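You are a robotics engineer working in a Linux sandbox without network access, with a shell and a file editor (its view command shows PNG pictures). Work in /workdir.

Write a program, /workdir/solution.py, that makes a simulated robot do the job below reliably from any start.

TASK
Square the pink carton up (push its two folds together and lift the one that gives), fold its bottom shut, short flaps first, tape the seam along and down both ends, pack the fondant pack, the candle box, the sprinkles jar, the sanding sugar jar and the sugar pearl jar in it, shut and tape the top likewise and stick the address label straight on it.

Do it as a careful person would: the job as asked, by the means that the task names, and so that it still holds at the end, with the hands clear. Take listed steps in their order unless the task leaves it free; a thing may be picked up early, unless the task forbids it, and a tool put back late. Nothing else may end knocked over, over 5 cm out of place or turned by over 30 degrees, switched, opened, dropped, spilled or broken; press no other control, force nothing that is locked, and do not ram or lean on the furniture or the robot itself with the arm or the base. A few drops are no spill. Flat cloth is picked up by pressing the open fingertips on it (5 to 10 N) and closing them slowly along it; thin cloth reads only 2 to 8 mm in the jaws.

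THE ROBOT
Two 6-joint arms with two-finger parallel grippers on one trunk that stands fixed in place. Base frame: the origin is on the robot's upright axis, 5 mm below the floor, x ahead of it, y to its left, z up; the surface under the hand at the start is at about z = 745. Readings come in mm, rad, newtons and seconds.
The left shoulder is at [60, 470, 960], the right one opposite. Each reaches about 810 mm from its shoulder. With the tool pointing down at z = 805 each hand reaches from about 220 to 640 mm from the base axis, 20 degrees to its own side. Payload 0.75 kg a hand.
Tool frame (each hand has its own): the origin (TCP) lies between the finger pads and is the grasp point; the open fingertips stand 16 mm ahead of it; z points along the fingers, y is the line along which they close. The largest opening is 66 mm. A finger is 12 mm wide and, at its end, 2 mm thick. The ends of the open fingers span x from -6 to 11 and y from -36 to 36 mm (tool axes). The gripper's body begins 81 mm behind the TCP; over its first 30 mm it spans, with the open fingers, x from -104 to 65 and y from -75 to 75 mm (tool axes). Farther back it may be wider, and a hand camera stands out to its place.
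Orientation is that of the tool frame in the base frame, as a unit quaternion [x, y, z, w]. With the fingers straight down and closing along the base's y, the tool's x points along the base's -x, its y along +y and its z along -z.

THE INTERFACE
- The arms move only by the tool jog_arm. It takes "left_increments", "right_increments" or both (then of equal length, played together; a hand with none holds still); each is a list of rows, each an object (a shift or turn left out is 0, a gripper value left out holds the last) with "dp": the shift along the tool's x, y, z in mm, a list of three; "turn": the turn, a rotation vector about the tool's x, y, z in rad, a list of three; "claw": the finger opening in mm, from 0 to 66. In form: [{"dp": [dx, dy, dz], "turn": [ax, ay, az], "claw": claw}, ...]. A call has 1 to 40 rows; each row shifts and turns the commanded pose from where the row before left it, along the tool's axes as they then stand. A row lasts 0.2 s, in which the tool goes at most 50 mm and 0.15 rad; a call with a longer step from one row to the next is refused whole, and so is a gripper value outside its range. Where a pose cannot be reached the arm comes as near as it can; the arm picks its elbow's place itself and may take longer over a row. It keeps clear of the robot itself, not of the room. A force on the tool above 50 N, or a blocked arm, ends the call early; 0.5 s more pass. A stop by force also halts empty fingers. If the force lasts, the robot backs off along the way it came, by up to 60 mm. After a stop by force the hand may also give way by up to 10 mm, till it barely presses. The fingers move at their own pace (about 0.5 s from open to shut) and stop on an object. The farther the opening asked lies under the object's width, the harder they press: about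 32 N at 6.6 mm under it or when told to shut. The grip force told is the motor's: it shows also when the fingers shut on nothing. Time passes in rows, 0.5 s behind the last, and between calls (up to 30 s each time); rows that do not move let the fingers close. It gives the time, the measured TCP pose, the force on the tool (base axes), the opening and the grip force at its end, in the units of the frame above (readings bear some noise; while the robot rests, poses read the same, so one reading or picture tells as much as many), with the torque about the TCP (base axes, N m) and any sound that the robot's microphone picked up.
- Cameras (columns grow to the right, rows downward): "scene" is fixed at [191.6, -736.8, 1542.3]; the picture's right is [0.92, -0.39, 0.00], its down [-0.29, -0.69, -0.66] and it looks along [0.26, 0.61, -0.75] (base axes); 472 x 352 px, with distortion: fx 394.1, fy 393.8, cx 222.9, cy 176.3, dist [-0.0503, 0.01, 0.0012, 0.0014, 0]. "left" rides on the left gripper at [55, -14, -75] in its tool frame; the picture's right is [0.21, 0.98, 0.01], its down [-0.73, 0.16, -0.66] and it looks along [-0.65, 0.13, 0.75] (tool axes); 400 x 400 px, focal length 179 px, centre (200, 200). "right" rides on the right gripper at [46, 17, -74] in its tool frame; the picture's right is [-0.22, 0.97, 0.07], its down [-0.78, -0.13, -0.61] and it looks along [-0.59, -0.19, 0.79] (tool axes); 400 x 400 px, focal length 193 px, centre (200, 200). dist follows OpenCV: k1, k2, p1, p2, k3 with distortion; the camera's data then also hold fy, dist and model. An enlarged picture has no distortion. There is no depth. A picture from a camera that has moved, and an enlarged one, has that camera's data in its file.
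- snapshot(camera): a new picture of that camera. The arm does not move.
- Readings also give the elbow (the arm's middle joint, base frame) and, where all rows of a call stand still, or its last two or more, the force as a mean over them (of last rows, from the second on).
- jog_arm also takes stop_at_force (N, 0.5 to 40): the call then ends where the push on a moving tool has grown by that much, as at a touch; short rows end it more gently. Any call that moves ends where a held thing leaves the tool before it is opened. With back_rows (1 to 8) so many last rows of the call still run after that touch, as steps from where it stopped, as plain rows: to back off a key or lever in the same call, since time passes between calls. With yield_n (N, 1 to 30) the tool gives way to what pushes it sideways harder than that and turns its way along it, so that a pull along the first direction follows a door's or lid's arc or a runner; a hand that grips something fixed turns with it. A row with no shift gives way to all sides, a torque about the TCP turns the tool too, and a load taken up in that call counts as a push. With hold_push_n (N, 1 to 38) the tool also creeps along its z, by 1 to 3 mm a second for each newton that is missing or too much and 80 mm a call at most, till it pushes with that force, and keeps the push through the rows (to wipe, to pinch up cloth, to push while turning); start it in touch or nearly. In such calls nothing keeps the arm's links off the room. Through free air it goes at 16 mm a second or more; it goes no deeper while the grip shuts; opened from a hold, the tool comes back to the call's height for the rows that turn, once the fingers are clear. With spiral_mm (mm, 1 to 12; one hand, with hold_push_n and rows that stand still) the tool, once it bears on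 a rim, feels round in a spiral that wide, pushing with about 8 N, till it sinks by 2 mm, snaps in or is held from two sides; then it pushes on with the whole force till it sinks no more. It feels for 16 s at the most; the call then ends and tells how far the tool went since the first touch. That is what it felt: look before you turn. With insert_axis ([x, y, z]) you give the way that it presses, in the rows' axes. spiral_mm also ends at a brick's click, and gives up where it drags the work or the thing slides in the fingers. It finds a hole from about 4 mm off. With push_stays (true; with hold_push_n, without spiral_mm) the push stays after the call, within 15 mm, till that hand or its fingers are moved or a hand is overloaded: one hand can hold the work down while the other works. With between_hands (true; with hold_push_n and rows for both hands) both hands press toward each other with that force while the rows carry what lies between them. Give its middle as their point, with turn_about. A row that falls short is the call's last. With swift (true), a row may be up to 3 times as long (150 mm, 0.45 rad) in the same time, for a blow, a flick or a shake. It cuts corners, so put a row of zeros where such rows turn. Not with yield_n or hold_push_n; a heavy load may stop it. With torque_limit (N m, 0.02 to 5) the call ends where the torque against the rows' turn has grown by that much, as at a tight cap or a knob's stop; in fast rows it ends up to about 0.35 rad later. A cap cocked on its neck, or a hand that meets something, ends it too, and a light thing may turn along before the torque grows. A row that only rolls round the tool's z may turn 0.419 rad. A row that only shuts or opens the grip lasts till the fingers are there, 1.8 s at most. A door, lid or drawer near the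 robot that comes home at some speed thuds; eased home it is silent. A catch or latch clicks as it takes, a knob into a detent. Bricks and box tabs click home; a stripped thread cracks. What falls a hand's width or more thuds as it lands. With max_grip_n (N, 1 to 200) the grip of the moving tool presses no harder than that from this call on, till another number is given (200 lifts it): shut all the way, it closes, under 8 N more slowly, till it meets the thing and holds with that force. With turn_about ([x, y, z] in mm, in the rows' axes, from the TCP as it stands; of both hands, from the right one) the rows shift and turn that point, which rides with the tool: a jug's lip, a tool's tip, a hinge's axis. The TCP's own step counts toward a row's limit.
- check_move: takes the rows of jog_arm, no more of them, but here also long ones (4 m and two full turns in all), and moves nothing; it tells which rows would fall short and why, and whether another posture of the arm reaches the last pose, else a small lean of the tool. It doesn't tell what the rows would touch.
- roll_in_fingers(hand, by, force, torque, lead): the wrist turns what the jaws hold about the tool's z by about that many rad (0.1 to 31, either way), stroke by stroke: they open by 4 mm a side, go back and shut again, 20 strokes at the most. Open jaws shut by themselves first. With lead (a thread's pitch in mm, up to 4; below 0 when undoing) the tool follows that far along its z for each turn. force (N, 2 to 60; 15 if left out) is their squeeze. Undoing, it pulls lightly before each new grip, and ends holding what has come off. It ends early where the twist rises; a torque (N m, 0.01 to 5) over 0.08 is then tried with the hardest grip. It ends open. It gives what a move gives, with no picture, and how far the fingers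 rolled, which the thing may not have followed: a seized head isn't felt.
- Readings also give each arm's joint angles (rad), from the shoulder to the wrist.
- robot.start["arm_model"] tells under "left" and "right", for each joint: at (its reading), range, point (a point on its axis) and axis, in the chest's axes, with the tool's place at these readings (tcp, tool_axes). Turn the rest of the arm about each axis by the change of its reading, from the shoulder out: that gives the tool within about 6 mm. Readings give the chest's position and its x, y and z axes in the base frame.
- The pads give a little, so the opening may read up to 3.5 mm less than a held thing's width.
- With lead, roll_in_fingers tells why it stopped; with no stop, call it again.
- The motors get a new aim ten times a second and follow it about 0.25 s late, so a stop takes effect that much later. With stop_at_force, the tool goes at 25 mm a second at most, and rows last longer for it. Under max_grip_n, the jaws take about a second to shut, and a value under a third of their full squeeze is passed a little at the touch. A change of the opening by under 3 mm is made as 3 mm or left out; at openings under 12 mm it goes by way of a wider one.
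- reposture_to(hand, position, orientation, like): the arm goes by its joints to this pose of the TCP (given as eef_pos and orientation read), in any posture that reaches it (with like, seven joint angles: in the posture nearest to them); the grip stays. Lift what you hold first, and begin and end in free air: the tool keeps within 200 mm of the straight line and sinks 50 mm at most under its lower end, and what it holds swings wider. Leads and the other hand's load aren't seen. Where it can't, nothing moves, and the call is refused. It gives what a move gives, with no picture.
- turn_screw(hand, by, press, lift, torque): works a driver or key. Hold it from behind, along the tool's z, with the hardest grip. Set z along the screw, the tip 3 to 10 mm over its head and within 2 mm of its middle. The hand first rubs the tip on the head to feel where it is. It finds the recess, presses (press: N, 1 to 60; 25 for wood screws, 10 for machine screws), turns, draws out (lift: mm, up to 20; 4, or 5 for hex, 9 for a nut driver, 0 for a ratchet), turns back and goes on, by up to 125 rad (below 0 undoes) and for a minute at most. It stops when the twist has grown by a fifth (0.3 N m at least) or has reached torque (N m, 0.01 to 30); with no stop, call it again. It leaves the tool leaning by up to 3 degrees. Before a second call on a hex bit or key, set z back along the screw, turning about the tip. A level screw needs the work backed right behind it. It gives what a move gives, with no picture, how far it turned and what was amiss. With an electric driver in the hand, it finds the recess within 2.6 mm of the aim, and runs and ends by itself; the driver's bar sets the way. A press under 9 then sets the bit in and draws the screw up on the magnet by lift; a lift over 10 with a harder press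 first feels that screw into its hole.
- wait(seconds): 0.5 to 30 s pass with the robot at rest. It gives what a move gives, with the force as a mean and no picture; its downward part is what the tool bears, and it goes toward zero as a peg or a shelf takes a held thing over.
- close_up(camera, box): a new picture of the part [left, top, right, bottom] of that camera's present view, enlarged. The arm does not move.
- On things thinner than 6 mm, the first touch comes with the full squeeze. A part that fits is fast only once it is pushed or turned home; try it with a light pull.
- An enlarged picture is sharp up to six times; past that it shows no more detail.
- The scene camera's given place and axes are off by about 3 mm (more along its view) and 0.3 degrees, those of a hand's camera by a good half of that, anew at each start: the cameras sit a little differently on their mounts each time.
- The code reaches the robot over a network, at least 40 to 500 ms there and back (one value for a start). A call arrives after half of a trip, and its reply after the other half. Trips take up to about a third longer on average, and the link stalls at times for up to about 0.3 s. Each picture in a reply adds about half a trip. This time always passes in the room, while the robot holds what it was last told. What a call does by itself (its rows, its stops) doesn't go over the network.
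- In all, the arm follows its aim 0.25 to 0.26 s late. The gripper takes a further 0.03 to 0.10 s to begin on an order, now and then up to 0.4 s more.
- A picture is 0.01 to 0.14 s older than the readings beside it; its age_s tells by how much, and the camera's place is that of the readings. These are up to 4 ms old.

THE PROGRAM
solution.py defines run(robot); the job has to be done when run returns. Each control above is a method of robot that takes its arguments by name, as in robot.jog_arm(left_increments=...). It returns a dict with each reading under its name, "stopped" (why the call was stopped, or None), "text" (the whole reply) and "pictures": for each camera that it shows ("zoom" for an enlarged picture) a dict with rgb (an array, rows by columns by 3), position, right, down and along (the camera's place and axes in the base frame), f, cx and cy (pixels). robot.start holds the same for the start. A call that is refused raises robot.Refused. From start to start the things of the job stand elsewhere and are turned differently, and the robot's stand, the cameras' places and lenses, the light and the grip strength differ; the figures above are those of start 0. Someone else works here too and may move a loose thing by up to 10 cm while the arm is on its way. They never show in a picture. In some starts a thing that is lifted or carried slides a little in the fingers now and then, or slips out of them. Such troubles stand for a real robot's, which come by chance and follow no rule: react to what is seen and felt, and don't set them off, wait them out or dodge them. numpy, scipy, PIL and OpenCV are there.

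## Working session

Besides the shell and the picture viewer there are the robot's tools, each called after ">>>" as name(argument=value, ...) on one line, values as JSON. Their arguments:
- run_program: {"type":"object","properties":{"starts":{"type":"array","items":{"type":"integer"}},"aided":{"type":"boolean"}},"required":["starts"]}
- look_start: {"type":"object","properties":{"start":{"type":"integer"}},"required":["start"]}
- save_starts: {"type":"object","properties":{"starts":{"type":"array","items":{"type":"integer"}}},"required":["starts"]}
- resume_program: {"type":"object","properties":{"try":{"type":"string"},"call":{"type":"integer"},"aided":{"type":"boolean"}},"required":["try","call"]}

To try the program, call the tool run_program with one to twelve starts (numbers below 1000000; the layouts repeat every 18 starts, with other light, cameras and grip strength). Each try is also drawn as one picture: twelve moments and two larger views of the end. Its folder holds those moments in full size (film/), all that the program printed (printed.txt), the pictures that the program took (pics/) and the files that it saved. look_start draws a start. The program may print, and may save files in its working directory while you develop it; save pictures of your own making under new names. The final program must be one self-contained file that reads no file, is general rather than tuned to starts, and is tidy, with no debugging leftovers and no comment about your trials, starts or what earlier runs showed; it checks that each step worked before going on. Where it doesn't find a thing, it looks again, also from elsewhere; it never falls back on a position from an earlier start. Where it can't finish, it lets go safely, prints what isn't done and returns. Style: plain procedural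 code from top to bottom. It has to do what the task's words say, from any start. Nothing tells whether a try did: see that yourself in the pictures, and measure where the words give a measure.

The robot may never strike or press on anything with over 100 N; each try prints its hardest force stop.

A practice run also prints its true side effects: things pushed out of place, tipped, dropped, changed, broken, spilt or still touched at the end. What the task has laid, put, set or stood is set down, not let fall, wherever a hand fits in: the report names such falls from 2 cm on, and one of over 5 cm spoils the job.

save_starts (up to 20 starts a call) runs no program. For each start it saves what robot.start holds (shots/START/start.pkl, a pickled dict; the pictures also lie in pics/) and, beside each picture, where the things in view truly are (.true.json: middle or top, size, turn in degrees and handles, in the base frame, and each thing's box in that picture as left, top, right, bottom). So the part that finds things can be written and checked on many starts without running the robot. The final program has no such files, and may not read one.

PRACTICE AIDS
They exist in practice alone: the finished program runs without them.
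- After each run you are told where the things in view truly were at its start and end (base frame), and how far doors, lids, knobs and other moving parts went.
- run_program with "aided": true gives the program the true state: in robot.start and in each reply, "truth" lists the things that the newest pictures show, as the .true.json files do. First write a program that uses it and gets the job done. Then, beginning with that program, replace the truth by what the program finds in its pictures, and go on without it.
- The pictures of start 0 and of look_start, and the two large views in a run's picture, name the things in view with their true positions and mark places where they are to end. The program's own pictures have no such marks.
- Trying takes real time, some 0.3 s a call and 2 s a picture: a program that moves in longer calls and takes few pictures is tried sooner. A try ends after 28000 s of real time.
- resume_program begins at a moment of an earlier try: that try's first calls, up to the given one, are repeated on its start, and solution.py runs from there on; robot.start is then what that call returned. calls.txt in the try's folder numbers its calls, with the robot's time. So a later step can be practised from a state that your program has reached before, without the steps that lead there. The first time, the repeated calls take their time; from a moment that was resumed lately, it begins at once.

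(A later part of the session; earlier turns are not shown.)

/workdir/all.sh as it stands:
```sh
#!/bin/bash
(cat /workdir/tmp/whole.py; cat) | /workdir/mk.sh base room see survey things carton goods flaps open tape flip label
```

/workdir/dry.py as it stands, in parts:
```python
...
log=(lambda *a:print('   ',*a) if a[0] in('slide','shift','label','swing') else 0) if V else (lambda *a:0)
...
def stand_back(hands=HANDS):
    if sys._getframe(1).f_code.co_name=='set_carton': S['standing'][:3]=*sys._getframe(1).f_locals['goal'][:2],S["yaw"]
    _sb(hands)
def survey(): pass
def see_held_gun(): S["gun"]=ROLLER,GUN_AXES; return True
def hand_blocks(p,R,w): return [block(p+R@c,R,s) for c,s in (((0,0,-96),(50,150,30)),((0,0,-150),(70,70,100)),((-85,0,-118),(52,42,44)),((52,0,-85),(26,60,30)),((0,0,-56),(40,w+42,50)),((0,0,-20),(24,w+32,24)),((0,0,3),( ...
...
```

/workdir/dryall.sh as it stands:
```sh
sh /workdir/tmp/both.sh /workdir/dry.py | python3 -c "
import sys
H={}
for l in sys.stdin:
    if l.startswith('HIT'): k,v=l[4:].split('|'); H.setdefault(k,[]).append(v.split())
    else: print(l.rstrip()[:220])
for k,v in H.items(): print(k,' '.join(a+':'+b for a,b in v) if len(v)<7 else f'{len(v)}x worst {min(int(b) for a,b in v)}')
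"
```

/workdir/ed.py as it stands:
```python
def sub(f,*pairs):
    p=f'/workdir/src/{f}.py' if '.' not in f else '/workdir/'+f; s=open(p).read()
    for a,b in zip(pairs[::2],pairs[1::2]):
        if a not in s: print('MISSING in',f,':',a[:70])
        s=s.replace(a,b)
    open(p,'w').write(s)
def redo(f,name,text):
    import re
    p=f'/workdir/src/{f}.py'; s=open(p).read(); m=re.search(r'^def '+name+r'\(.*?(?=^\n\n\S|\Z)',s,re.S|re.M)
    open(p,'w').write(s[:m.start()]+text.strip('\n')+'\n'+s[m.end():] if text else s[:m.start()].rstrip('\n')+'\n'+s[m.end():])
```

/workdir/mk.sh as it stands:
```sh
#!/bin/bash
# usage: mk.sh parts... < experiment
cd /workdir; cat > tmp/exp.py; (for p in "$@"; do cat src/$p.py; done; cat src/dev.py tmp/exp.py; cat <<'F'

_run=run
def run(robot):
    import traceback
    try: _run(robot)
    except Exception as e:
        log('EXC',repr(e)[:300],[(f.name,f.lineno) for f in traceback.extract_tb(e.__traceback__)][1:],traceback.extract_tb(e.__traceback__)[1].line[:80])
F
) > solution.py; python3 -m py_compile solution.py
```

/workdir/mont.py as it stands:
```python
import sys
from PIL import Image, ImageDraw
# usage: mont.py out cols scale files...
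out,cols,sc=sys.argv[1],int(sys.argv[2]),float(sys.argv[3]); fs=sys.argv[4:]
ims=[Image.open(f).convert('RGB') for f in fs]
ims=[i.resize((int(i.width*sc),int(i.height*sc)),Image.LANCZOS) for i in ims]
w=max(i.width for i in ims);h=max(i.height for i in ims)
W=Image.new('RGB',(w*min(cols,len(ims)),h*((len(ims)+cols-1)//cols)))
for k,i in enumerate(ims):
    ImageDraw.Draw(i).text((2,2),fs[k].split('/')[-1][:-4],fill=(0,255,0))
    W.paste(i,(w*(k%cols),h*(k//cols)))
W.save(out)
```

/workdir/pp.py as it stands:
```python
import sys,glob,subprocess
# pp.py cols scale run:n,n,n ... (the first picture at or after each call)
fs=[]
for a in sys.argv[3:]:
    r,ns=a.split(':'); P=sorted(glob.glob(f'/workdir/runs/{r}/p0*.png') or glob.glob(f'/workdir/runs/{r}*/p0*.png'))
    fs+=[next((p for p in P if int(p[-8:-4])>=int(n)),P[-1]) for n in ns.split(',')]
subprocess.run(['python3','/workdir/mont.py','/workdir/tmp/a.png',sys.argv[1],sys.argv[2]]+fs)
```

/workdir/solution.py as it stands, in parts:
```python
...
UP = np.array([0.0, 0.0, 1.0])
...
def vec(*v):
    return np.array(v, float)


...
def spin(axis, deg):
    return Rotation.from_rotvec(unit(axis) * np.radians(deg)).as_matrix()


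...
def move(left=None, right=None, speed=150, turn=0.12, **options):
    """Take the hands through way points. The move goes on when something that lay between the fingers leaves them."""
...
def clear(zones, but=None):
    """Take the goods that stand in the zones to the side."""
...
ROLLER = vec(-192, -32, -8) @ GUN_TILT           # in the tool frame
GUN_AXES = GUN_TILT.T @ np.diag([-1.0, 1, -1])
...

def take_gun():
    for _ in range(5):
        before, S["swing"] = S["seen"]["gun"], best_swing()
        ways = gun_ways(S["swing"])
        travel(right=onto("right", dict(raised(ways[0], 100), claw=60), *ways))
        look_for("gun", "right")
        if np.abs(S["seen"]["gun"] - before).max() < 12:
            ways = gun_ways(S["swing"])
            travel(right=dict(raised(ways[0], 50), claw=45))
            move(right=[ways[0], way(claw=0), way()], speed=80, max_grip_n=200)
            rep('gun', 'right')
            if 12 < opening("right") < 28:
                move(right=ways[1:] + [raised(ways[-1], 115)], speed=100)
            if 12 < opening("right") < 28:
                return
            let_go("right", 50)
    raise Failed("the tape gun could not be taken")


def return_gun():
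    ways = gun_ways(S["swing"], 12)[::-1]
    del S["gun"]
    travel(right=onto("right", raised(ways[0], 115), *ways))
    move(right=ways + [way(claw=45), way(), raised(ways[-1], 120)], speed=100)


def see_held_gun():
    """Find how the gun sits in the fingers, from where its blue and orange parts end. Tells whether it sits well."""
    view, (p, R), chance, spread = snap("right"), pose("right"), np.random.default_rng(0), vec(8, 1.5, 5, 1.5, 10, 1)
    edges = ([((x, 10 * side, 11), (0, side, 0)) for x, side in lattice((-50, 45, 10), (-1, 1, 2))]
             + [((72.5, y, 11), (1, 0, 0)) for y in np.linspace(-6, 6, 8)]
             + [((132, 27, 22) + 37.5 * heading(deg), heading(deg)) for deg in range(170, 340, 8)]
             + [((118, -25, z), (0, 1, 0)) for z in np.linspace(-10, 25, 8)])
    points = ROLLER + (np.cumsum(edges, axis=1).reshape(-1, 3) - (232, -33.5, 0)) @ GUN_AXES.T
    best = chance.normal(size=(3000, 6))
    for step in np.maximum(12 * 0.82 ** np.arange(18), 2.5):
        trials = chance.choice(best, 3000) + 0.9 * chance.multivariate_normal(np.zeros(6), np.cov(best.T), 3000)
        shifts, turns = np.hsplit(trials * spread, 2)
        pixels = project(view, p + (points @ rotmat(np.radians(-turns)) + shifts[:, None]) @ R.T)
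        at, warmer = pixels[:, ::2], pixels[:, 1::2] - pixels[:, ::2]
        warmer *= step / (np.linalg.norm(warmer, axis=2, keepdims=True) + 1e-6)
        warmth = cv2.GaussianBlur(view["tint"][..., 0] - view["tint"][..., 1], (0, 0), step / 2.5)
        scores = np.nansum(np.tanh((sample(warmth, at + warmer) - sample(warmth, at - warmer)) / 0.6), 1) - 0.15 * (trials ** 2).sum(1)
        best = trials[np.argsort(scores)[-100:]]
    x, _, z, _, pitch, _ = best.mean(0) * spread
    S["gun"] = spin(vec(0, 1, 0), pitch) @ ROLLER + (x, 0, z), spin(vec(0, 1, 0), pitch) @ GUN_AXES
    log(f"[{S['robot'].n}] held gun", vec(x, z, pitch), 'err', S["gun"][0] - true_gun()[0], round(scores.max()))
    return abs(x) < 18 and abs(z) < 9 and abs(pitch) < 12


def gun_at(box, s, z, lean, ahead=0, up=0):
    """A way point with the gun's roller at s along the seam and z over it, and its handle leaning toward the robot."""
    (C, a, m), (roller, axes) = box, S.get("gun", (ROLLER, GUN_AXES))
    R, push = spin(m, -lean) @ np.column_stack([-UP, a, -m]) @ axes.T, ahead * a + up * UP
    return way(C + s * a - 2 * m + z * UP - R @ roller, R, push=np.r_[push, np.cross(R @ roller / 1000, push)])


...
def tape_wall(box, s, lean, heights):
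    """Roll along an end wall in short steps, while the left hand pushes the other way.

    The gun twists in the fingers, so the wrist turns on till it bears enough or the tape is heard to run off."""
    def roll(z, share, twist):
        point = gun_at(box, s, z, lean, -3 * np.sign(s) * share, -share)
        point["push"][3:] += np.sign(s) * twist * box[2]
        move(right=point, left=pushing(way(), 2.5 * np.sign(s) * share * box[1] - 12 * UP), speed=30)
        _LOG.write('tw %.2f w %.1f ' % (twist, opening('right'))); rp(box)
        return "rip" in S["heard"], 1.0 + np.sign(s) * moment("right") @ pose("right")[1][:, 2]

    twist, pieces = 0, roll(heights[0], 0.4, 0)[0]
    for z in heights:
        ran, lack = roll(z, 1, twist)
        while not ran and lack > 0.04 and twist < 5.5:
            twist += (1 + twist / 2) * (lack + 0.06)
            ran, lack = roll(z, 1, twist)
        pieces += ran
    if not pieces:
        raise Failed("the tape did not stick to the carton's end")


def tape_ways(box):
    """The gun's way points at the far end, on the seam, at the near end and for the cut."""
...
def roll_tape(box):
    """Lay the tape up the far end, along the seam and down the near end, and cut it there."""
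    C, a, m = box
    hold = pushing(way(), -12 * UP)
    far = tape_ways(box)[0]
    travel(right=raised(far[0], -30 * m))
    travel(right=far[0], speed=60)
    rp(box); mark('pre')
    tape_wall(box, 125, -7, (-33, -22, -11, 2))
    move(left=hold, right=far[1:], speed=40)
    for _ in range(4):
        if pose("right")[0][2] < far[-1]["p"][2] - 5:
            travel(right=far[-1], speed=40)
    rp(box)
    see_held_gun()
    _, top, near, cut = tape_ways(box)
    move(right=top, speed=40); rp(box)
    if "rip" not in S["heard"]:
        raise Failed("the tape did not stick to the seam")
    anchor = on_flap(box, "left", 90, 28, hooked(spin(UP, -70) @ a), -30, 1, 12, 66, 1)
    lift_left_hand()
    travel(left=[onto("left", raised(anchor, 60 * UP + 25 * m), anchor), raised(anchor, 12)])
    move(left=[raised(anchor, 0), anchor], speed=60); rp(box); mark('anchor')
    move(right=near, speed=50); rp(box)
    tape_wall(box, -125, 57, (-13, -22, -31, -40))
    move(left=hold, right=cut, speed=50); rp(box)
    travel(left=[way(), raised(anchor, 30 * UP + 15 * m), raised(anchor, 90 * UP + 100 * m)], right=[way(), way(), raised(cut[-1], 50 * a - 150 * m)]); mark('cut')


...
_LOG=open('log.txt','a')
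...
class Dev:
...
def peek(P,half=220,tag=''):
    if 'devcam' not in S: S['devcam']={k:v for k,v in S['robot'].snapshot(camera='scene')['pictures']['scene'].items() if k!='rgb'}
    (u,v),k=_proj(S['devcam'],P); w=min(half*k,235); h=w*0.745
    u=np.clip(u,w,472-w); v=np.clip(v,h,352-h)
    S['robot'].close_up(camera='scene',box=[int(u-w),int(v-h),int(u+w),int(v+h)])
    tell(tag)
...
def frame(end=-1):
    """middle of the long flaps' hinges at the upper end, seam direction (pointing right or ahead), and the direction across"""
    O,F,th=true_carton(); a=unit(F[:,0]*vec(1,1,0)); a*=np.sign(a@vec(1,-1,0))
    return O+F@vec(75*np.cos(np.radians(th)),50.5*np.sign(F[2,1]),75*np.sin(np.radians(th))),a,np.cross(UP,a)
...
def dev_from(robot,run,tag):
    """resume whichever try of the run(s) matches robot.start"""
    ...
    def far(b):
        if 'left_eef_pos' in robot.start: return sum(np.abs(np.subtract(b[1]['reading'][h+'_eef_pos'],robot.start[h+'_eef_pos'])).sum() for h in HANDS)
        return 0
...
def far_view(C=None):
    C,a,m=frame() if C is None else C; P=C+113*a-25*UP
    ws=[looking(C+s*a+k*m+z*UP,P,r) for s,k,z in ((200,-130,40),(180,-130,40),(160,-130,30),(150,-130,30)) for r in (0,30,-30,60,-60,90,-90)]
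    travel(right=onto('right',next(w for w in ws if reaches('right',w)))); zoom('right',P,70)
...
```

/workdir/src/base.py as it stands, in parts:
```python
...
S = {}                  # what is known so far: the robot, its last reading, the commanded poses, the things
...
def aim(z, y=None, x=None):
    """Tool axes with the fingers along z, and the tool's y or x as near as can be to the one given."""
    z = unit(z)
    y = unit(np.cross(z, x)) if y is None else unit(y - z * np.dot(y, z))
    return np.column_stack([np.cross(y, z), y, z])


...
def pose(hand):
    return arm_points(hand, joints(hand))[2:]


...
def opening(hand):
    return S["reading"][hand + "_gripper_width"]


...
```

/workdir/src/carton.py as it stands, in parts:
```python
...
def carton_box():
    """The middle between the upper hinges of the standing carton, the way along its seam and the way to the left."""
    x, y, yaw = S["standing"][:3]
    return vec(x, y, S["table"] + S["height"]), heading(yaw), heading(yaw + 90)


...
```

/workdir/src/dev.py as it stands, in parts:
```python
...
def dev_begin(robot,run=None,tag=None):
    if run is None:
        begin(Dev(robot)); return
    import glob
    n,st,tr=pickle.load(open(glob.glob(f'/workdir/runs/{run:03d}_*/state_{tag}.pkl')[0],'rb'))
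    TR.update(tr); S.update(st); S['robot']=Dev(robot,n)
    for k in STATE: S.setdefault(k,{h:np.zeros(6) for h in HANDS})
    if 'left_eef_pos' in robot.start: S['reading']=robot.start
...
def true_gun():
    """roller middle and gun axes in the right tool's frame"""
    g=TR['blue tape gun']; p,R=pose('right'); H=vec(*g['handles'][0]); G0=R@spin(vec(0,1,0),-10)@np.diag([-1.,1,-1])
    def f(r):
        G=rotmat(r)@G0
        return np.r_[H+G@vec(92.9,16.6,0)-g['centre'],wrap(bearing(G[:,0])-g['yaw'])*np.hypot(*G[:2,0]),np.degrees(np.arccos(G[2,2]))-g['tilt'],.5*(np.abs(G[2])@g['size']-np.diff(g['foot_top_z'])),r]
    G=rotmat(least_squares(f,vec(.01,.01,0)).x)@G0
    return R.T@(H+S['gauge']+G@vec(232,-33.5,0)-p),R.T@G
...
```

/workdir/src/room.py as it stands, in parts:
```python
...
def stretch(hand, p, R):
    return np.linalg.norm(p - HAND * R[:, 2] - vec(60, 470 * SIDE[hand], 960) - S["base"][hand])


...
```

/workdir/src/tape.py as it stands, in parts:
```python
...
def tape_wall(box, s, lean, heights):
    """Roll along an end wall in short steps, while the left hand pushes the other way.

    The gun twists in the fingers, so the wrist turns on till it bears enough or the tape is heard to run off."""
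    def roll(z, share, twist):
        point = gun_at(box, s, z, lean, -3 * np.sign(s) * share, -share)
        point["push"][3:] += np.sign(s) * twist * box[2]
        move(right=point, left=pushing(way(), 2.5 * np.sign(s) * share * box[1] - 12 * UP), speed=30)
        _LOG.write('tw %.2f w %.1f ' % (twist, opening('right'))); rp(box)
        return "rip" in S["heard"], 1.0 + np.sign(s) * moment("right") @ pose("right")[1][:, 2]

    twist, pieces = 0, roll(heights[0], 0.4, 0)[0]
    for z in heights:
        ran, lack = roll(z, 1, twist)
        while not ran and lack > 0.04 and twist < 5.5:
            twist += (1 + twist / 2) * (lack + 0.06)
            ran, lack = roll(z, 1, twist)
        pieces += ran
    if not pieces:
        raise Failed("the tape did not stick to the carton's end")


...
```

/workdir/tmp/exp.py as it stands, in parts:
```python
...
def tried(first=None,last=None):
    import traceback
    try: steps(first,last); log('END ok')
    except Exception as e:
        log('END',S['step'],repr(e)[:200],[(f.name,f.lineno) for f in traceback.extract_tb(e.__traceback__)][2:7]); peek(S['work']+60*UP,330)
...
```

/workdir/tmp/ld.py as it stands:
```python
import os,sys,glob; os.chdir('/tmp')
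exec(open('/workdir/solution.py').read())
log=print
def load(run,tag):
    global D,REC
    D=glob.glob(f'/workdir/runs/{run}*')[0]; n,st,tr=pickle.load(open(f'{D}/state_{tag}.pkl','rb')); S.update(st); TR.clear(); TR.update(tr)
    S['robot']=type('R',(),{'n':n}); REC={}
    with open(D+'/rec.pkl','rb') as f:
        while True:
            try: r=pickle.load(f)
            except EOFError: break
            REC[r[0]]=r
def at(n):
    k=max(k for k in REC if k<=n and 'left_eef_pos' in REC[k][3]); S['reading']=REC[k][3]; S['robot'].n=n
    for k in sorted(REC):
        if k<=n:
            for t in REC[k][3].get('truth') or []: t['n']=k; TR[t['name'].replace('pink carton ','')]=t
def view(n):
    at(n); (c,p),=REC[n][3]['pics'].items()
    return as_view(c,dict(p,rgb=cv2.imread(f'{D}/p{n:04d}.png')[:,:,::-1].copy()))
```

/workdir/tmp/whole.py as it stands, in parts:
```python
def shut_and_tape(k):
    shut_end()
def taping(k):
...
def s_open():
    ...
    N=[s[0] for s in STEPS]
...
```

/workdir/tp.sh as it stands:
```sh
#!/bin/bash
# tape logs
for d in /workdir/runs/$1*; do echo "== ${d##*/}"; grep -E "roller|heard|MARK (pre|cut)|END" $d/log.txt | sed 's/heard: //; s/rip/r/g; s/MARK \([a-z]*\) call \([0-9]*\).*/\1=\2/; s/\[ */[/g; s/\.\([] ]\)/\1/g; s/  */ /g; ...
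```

```bash
cd /workdir && cat > tmp/g5.py <<'E'
exec(open('/workdir/tmp/ld.py').read())
for run in sys.argv[1:]:
    S.clear(); load(run,'pre'); box=carton_box(); C,a,m=box; n0=S['robot'].n; at(n0); P0,G0=true_gun(); R0=pose('right')[1]; out=[]
    for n in range(n0+2,n0+26,2):
        if n not in REC or REC[n][1]!='close_up': break
        at(n); p,R=pose('right'); P,G=true_gun()
        out.append('%.1f:%.0f+%.0f'%(opening('right'),m@(p+aim(R[:,2],x=R0[:,0])@P0-C),m@(R@P-aim(R[:,2],x=R0[:,0])@P0)))
    print(run,*out, 'stretch',round(stretch('right',*pose('right'))))
E
python3 tmp/g5.py 117 122 124 118_start3 118_start12 118_start11
```

```text
117 21.7:-8+2 21.7:-8+3 22.0:-7+2 22.4:-7+5 22.8:-7+5 22.8:-7+6 23.1:-6+9 23.1:-7+9 23.4:-6+9 23.4:-7+9 23.4:-8+9 23.8:-8+12 stretch 513
122 21.9:-7+4 22.4:-2+7 23.5:-2+4 24.0:-2+4 24.7:-2+1 25.2:-2+2 25.8:-1+2 26.4:-2+2 27.0:-1+2 27.4:-2+6 27.4:-1+6 27.4:-1+4 stretch 539
124 21.9:-5+1 22.4:2+3 23.1:2+4 24.0:2+6 25.0:2+8 26.4:2+15 27.0:1+19 27.4:-0+23 27.9:-2+22 27.9:-1+23 28.7:-1+25 29.1:-1+26 stretch 520
118_start3 21.8:32+-1 22.0:32+-0 22.1:31+-0 22.3:34+-2 22.4:35+-1 22.4:35+-1 22.6:35+-2 stretch 508
118_start12 21.6:-18+1 21.8:-18+2 22.1:-18+4 22.1:-15+4 22.3:-15+3 22.6:-16+5 22.6:-16+4 22.6:-15+8 stretch 526
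118_start11 21.8:63+-6 22.4:67+-8 23.0:66+-9 23.6:67+-10 24.3:67+-9 24.8:67+-8 25.7:67+-8 26.2:67+-11 26.5:67+-8 27.0:67+-9 27.0:67+-9 27.0:67+-8 stretch 520
```

```bash
cd /workdir && cat > tmp/e.py <<'E'
from ed import *
sub('tape','''    x, _, z, _, pitch, _ = best.mean(0) * spread
    S["gun"] = spin(vec(0, 1, 0), pitch) @ ROLLER + (x, 0, z), spin(vec(0, 1, 0), pitch) @ GUN_AXES
    log(f"[{S['robot'].n}] held gun", vec(x, z, pitch), 'err', S["gun"][0] - true_gun()[0], round(scores.max()))
    return abs(x) < 18 and abs(z) < 9 and abs(pitch) < 12
''','''    S["slid"] = (best.mean(0) * spread)[::2]
    log(f"[{S['robot'].n}] held gun", S["slid"], 'err', held_gun()[0] - true_gun()[0], round(scores.max()))
    return (np.abs(S["slid"]) < (18, 9, 12)).all()


def held_gun():
    """The roller's place and the gun's axes in the tool frame."""
    x, z, pitch = S["slid"]
    return spin(vec(0, 1, 0), pitch) @ ROLLER + (x, 0, z), spin(vec(0, 1, 0), pitch) @ GUN_AXES
''','S.get("gun", (ROLLER, GUN_AXES))','held_gun()','''    del S["gun"]
''','','''        take_gun()
''','''        take_gun()
        S["slid"] = np.zeros(3)
''','''        point = gun_at(box, s, z, lean, -3 * np.sign(s) * share, -share)
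''','''        point, width = gun_at(box, s, z, lean, -3 * np.sign(s) * share, -share), opening("right")
''','''        _LOG.write('tw''','''        S["slid"][2] += (20 - S["slid"][2]) * 0.065 * (opening("right") - width)
        _LOG.write('tw''','''    The gun twists in the fingers, so the wrist turns on till it bears enough or the tape is heard to run off."""''',
'''    The gun twists in the fingers, so the wrist turns on till it bears enough or the tape is heard to run off. As the
    handle prises the fingers apart, it creeps toward a right angle with them."""''',
'move(left=hold, right=far[1:], speed=40)','far = tape_ways(box)[0]\n    move(left=hold, right=far[1:], speed=40)',
'''    move(left=hold, right=cut, speed=50)''','''    cut = tape_ways(box)[3]
    move(left=hold, right=cut, speed=50)''','_, top, near, cut = tape_ways(box)','top, near = tape_ways(box)[1:3]')
sub('dry.py','S["gun"]=ROLLER,GUN_AXES; ','')
E
python3 tmp/e.py; ./all.sh <<'E'
def run(robot):
    dev_from(robot,'124_start','pre'); S['slid']=vec(2.2,.3,1.2); roll_tape(carton_box()); stand_back(['left']); see_held_gun(); return_gun(); stand_back(['right']); peek(S['work']+S['height']*UP,200); far_view()
E
grep -n "def roll_tape" -A12 solution.py
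```

```text
1674:def roll_tape(box):
1675-    """Lay the tape up the far end, along the seam and down the near end, and cut it there."""
1676-    C, a, m = box
1677-    hold = pushing(way(), -12 * UP)
1678-    far = tape_ways(box)[0]
1679-    travel(right=raised(far[0], -30 * m))
1680-    travel(right=far[0], speed=60)
1681-    rp(box); mark('pre')
1682-    tape_wall(box, 125, -7, (-33, -22, -11, 2))
1683-    far = tape_ways(box)[0]
1684-    move(left=hold, right=far[1:], speed=40)
1685-    for _ in range(4):
1686-        if pose("right")[0][2] < far[-1]["p"][2] - 5:
```

>>> resume_program(try="124_start11", call=193, aided=true)

```text
start 11: the program ran to its end; ended at 428 s after 75 calls; force stops 0; side effects: none; picture: runs/125_start11/film.png
truly, at the start (base frame, mm): pink carton middle [394.0, -224.0, 737.0], turned -74.0 degrees; fondant pack middle [418.0, 166.0, 751.0], turned -23.0 degrees; pink carton inside top [351.0, -236.0, 813.0], turned -74.0 degrees; candle box middle [319.0, -23.0, 747.0], turned -115.0 degrees; sprinkles jar middle [515.0, -62.0, 767.0], turned 27.0 degrees; sanding sugar jar middle [628.0, -68.0, 767.0], turned 148.0 degrees; sugar pearl jar middle [419.0, -7.0, 767.0], turned 147.0 degrees; address label middle [549.0, 87.0, 810.0], turned -110.0 degrees; pink carton back wall middle [435.0, -368.0, 746.0], turned to 178.0 degrees (shut 90.0, open 0.0); pink carton back bottom flap middle [350.0, -393.0, 746.0], turned to 0.0 degrees (shut 90.0, open 0.0); pink carton right wall middle [445.0, -402.0, 739.0], turned to 2.0 degrees (shut 90.0, open 0.0); pink carton right bottom flap middle [363.0, -425.0, 739.0], turned to -0.0 degrees (shut 90.0, open 0.0); pink carton back top flap middle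 [521.0, -344.0, 746.0], turned to 0.0 degrees (shut 90.0, open 0.0); pink carton front bottom flap middle [308.0, -249.0, 737.0], turned to 0.0 degrees (shut 90.0, open 0.0); pink carton left wall middle [384.0, -190.0, 743.0], turned to 2.0 degrees (shut 90.0, open 0.0); label feeder middle [574.0, 78.0, 772.0], turned -110.0 degrees
truly, at the end (base frame, mm): pink carton middle [413.0, -241.0, 861.0], turned -10.0 degrees; fondant pack middle [418.0, 166.0, 751.0], turned -23.0 degrees; pink carton inside top [427.0, -165.0, 906.0], turned -10.0 degrees; candle box middle [545.0, 224.0, 747.0], turned -89.0 degrees; sprinkles jar middle [326.0, 196.0, 767.0], turned 73.0 degrees; sanding sugar jar middle [628.0, -68.0, 767.0], turned 148.0 degrees; sugar pearl jar middle [423.0, 248.0, 767.0], turned 177.0 degrees; address label middle [549.0, 87.0, 810.0], turned -110.0 degrees; pink carton right wall middle [540.0, -185.0, 861.0], turned to 87.5 degrees (shut 90.0, open 0.0); pink carton right bottom flap middle [503.0, -177.0, 908.0], turned to 90.0 degrees (shut 90.0, open 0.0); leaflet middle [776.0, -294.0, 868.0], turned -96.0 degrees; pink carton front bottom flap middle [420.0, -203.0, 912.0], turned to 90.2 degrees (shut 90.0, open 0.0); pink carton right top flap middle [540.0, -186.0, 777.0], turned to -0.0 degrees (shut 90.0, open 0.0); pink carton back bottom flap middle [440.0, -128.0, 912.0], turned to 90.3 degrees (shut 90.0, open 0.0); pink carton front top flap middle [413.0, -241.0, 773.0], turned to -0.2 degrees (shut 90.0, open 0.0); pink carton back wall middle [447.0, -91.0, 861.0], turned to 92.5 degrees (shut 90.0, open 0.0)
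truly, parts that move: pink carton back wall turns from 90 (shut) to 0 (open) degrees: 178 at the start, 92.5 to 178 on the way, 92.5 at the end; pink carton back bottom flap turns from 90 (shut) to 0 (open) degrees: 0 at the start, 0 to 90.3 on the way, 90.3 at the end; pink carton right wall turns from 90 (shut) to 0 (open) degrees: 2 at the start, 2 to 87.5 on the way, 87.5 at the end; pink carton right bottom flap turns from 90 (shut) to 0 (open) degrees: -0 at the start, -0 to 90.2 on the way, 90 at the end; pink carton back top flap turns from 90 (shut) to 0 (open) degrees: 0 at the start, 0 to 4.8 on the way, 1.9 at the end; pink carton front bottom flap turns from 90 (shut) to 0 (open) degrees: 0 at the start, 0 to 90.3 on the way, 90.2 at the end; pink carton left wall turns from 90 (shut) to 0 (open) degrees: 2 at the start, 2 to 87.5 on the way, 87.5 at the end; pink carton left bottom flap turns from 90 (shut) to 0 (open) degrees: 90 at the start, 90 to 90 on the way, 90 at the end
```

```bash
cd /workdir && grep -E "held gun|END|EXC|zoom" runs/125*/log.txt; ./tp.sh 125 | cut -c1-150;  grep -E "^tw" runs/125*/log.txt | cut -c4-14 | tr '\n' ';'
```

```text
[223] held gun [-11.6   0.6  10.1] err [ 0.4  1.6 -0.2] 31
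[261] held gun [-22.4   1.3  14.9] err [-1.5  3.2  2. ] 38
zoom 268
== 125_start11
Mz -0.08 mv [-0 -1] R [138.3 0.6 -31.8] lean -7.2 skew 0.9 cant -0.4
pre=196
Mz -0.24 mv [-0 -1] R [126.7 1.2 -43.9] lean -6.1 skew -1.4 cant -0.3 [197] r
Mz -0.50 mv [-0 -1] R [127.1 4.3 -46.1] lean -4.8 skew 0.5 cant -0.3
Mz -0.50 mv [0 -1] R [126.5 11.3 -50 ] lean -4.8 skew -2.3 cant -1.2
Mz -0.62 mv [0 -1] R [128.4 7.8 -56.6] lean -4.3 skew 3.3 cant -1.3
Mz -0.72 mv [0 -1] R [126.9 11.7 -56.3] lean -5.5 skew -1.2 cant -1.6
Mz -0.78 mv [0 -1] R [126.4 9.2 -56.7] lean -6.2 skew -1.2 cant -1.4
Mz -1.10 mv [0 -1] R [127 12.3 -57 ] lean -6.7 skew -6.7 cant -1.1
Mz -1.14 mv [0 -1] R [127.7 5.2 -49.5] lean -6.4 skew -4.2 cant 0.2
Mz -0.96 mv [0 -1] R [127.8 2.8 -38.5] lean -6.4 skew -3.0 cant 0.3
Mz -1.27 mv [0 -1] R [126 0.2 -36.8] lean -7.1 skew -1.7 cant 0.7
Mz -1.21 mv [-0 -1] R [127.3 -0.6 -26.8] lean -7.1 skew -1.7 cant 0.7 [217] r
Mz 0.02 mv [0 -1] R [127.1 5.6 17.8] lean -4.7 skew 0.7 cant -0.9
Mz 0.26 mv [0 -1] R [37.5 0.6 16.3] lean -0.1 skew -3.0 cant 0.2 [224] r, r
Mz 0.31 mv [-0 -2] R [38.6 -1.1 16.1] lean 0.3 skew -2.1 cant 0.7
Mz 0.45 mv [-1 -2] R [-141.2 -2.3 -19.3] lean 55.6 skew -2.3 cant -0.2 [230] r, r, r
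Mz 0.35 mv [-0 -2] R [-127.3 -0.3 -16.6] lean 54.9 skew -1.8 cant -0.0
Mz 0.50 mv [-0 -2] R [-127.9 -2.6 -25.3] lean 52.2 skew -2.8 cant -0.0
Mz 0.55 mv [-0 -2] R [-128.7 3.7 -23.4] lean 51.8 skew -1.2 cant -1.0
Mz 0.68 mv [-0 -2] R [-128.5 5.7 -20.4] lean 52.6 skew -0.4 cant -1.0
Mz 0.74 mv [-0 -2] R [-127.2 5.4 -19.8] lean 53.1 skew -1.2 cant -1.4
Mz 0.91 mv [-0 -2] R [-127.6 5.6 -19.5] lean 53.9 skew 0.6 cant -0.2
Mz 0.94 mv [-0 -2] R [-128.3 4.9 -20 ] lean 54.1 skew 0.1 cant -0.1
Mz 1.02 mv [-0 -2] R [-127.3 4.8 -18.9] lean 54.8 skew 1.4 cant 1.2
Mz 0.92 mv [-0 -2] R [-128.3 3.3 -33 ] lean 54.1 skew 0.8 cant 1.1
Mz 1.22 mv [-0 -2] R [-127.8 2.1 -31.5] lean 54.9 skew 1.3 cant 2.0
Mz 1.01 mv [-0 -2] R [-129.2 5.6 -37.7] lean 55.2 skew 1.4 cant 1.1 [253] r
Mz 1.10 mv [-1 -2] R [-127.7 5.5 -46.1] lean 55.4 skew 1.4 cant 1.2
Mz 0.10 mv [-0 -3] R [-197.5 8.4 55.8] lean -0.7 skew 0.3 cant -1.1 [257] snap
cut=259
0.00 w 21.9;0.00 w 22.4;0.56 w 23.6;1.28 w 24.8;2.00 w 26.2;2.69 w 27.0;3.36 w 28.6;3.36 w 28.9;3.36 w 29.1;3.64 w 29.6;3.64 w 29.6;0.00 w 21.9;0.00 w 22.6;0.56 w 23.6;1.22 w 24.8;1.83 w 25.8;2.45 w 26.9;2.78 w 27.5;3.06 w 28.1;3.06 w 28.2;3.42 w 28.7;3.42 w 28.7;3.42 w 28.7;
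```

```bash
cd /workdir && python3 pp.py 4 0.85 125:196,198,210,218,222,254,265,268
```

```text
(no output)
```

View /workdir/tmp/a.png

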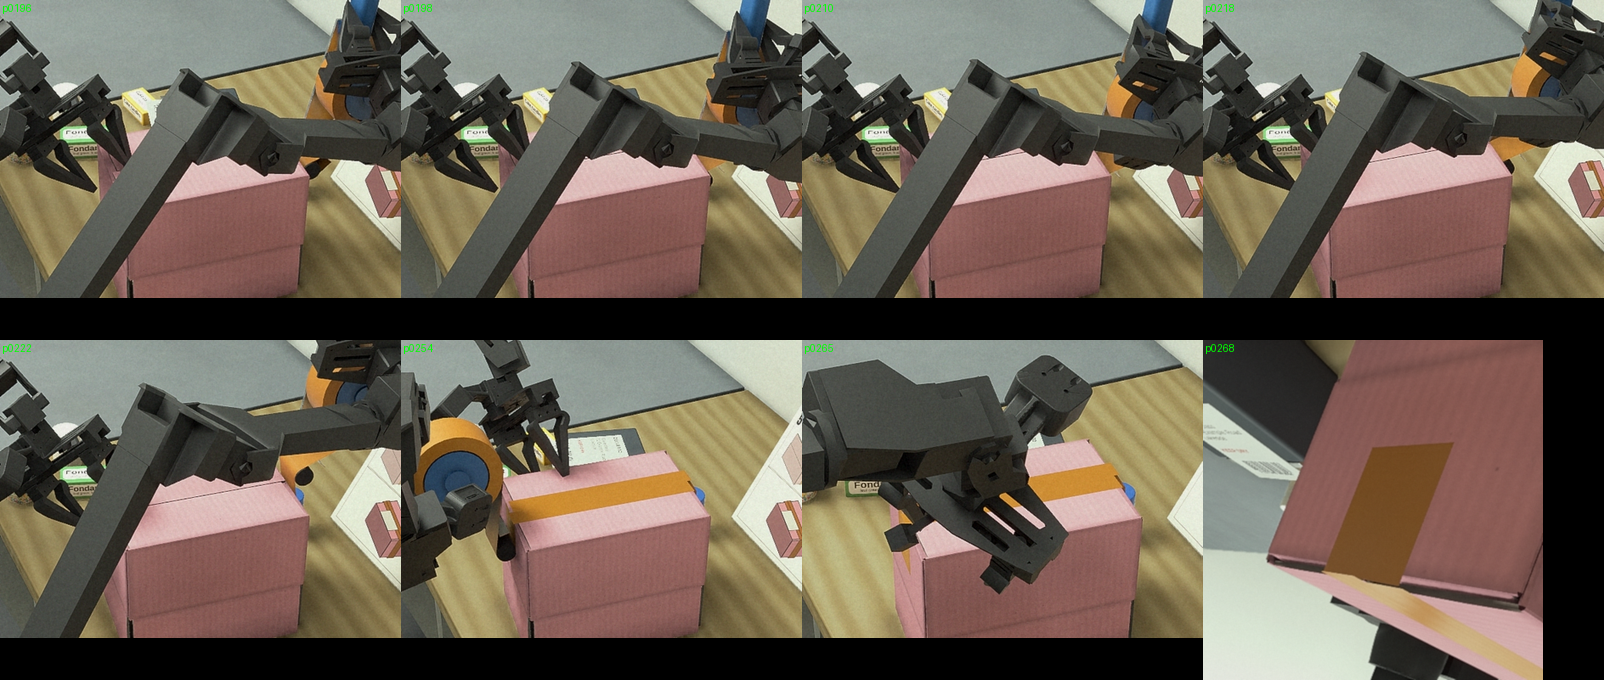

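```bash
cd /workdir && cat > tmp/e.py <<'E'
from ed import *
sub('tape','(1 + twist / 2)','(1 + twist / 4)','''    for z in heights:
''','''    for z in heights[pieces:]:
''')
E
python3 tmp/e.py; ./all.sh <<'E'
def run(robot):
    dev_begin(robot); tried()
E
sh dryall.sh
```

```text
Traceback (most recent call last):
  File "/workdir/dry.py", line 54, in <module>
    choose_work_place(175)
    ~~~~~~~~~~~~~~~~~^^^^^
  File "<string>", line 1624, in choose_work_place
  File "<string>", line 1614, in gun_at
  File "<string>", line 1608, in held_gun
KeyError: 'slid'
Traceback (most recent call last):
  File "/workdir/dry.py", line 54, in <module>
    choose_work_place(175)
    ~~~~~~~~~~~~~~~~~^^^^^
  File "<string>", line 1624, in choose_work_place
  File "<string>", line 1614, in gun_at
  File "<string>", line 1608, in held_gun
KeyError: 'slid'
```

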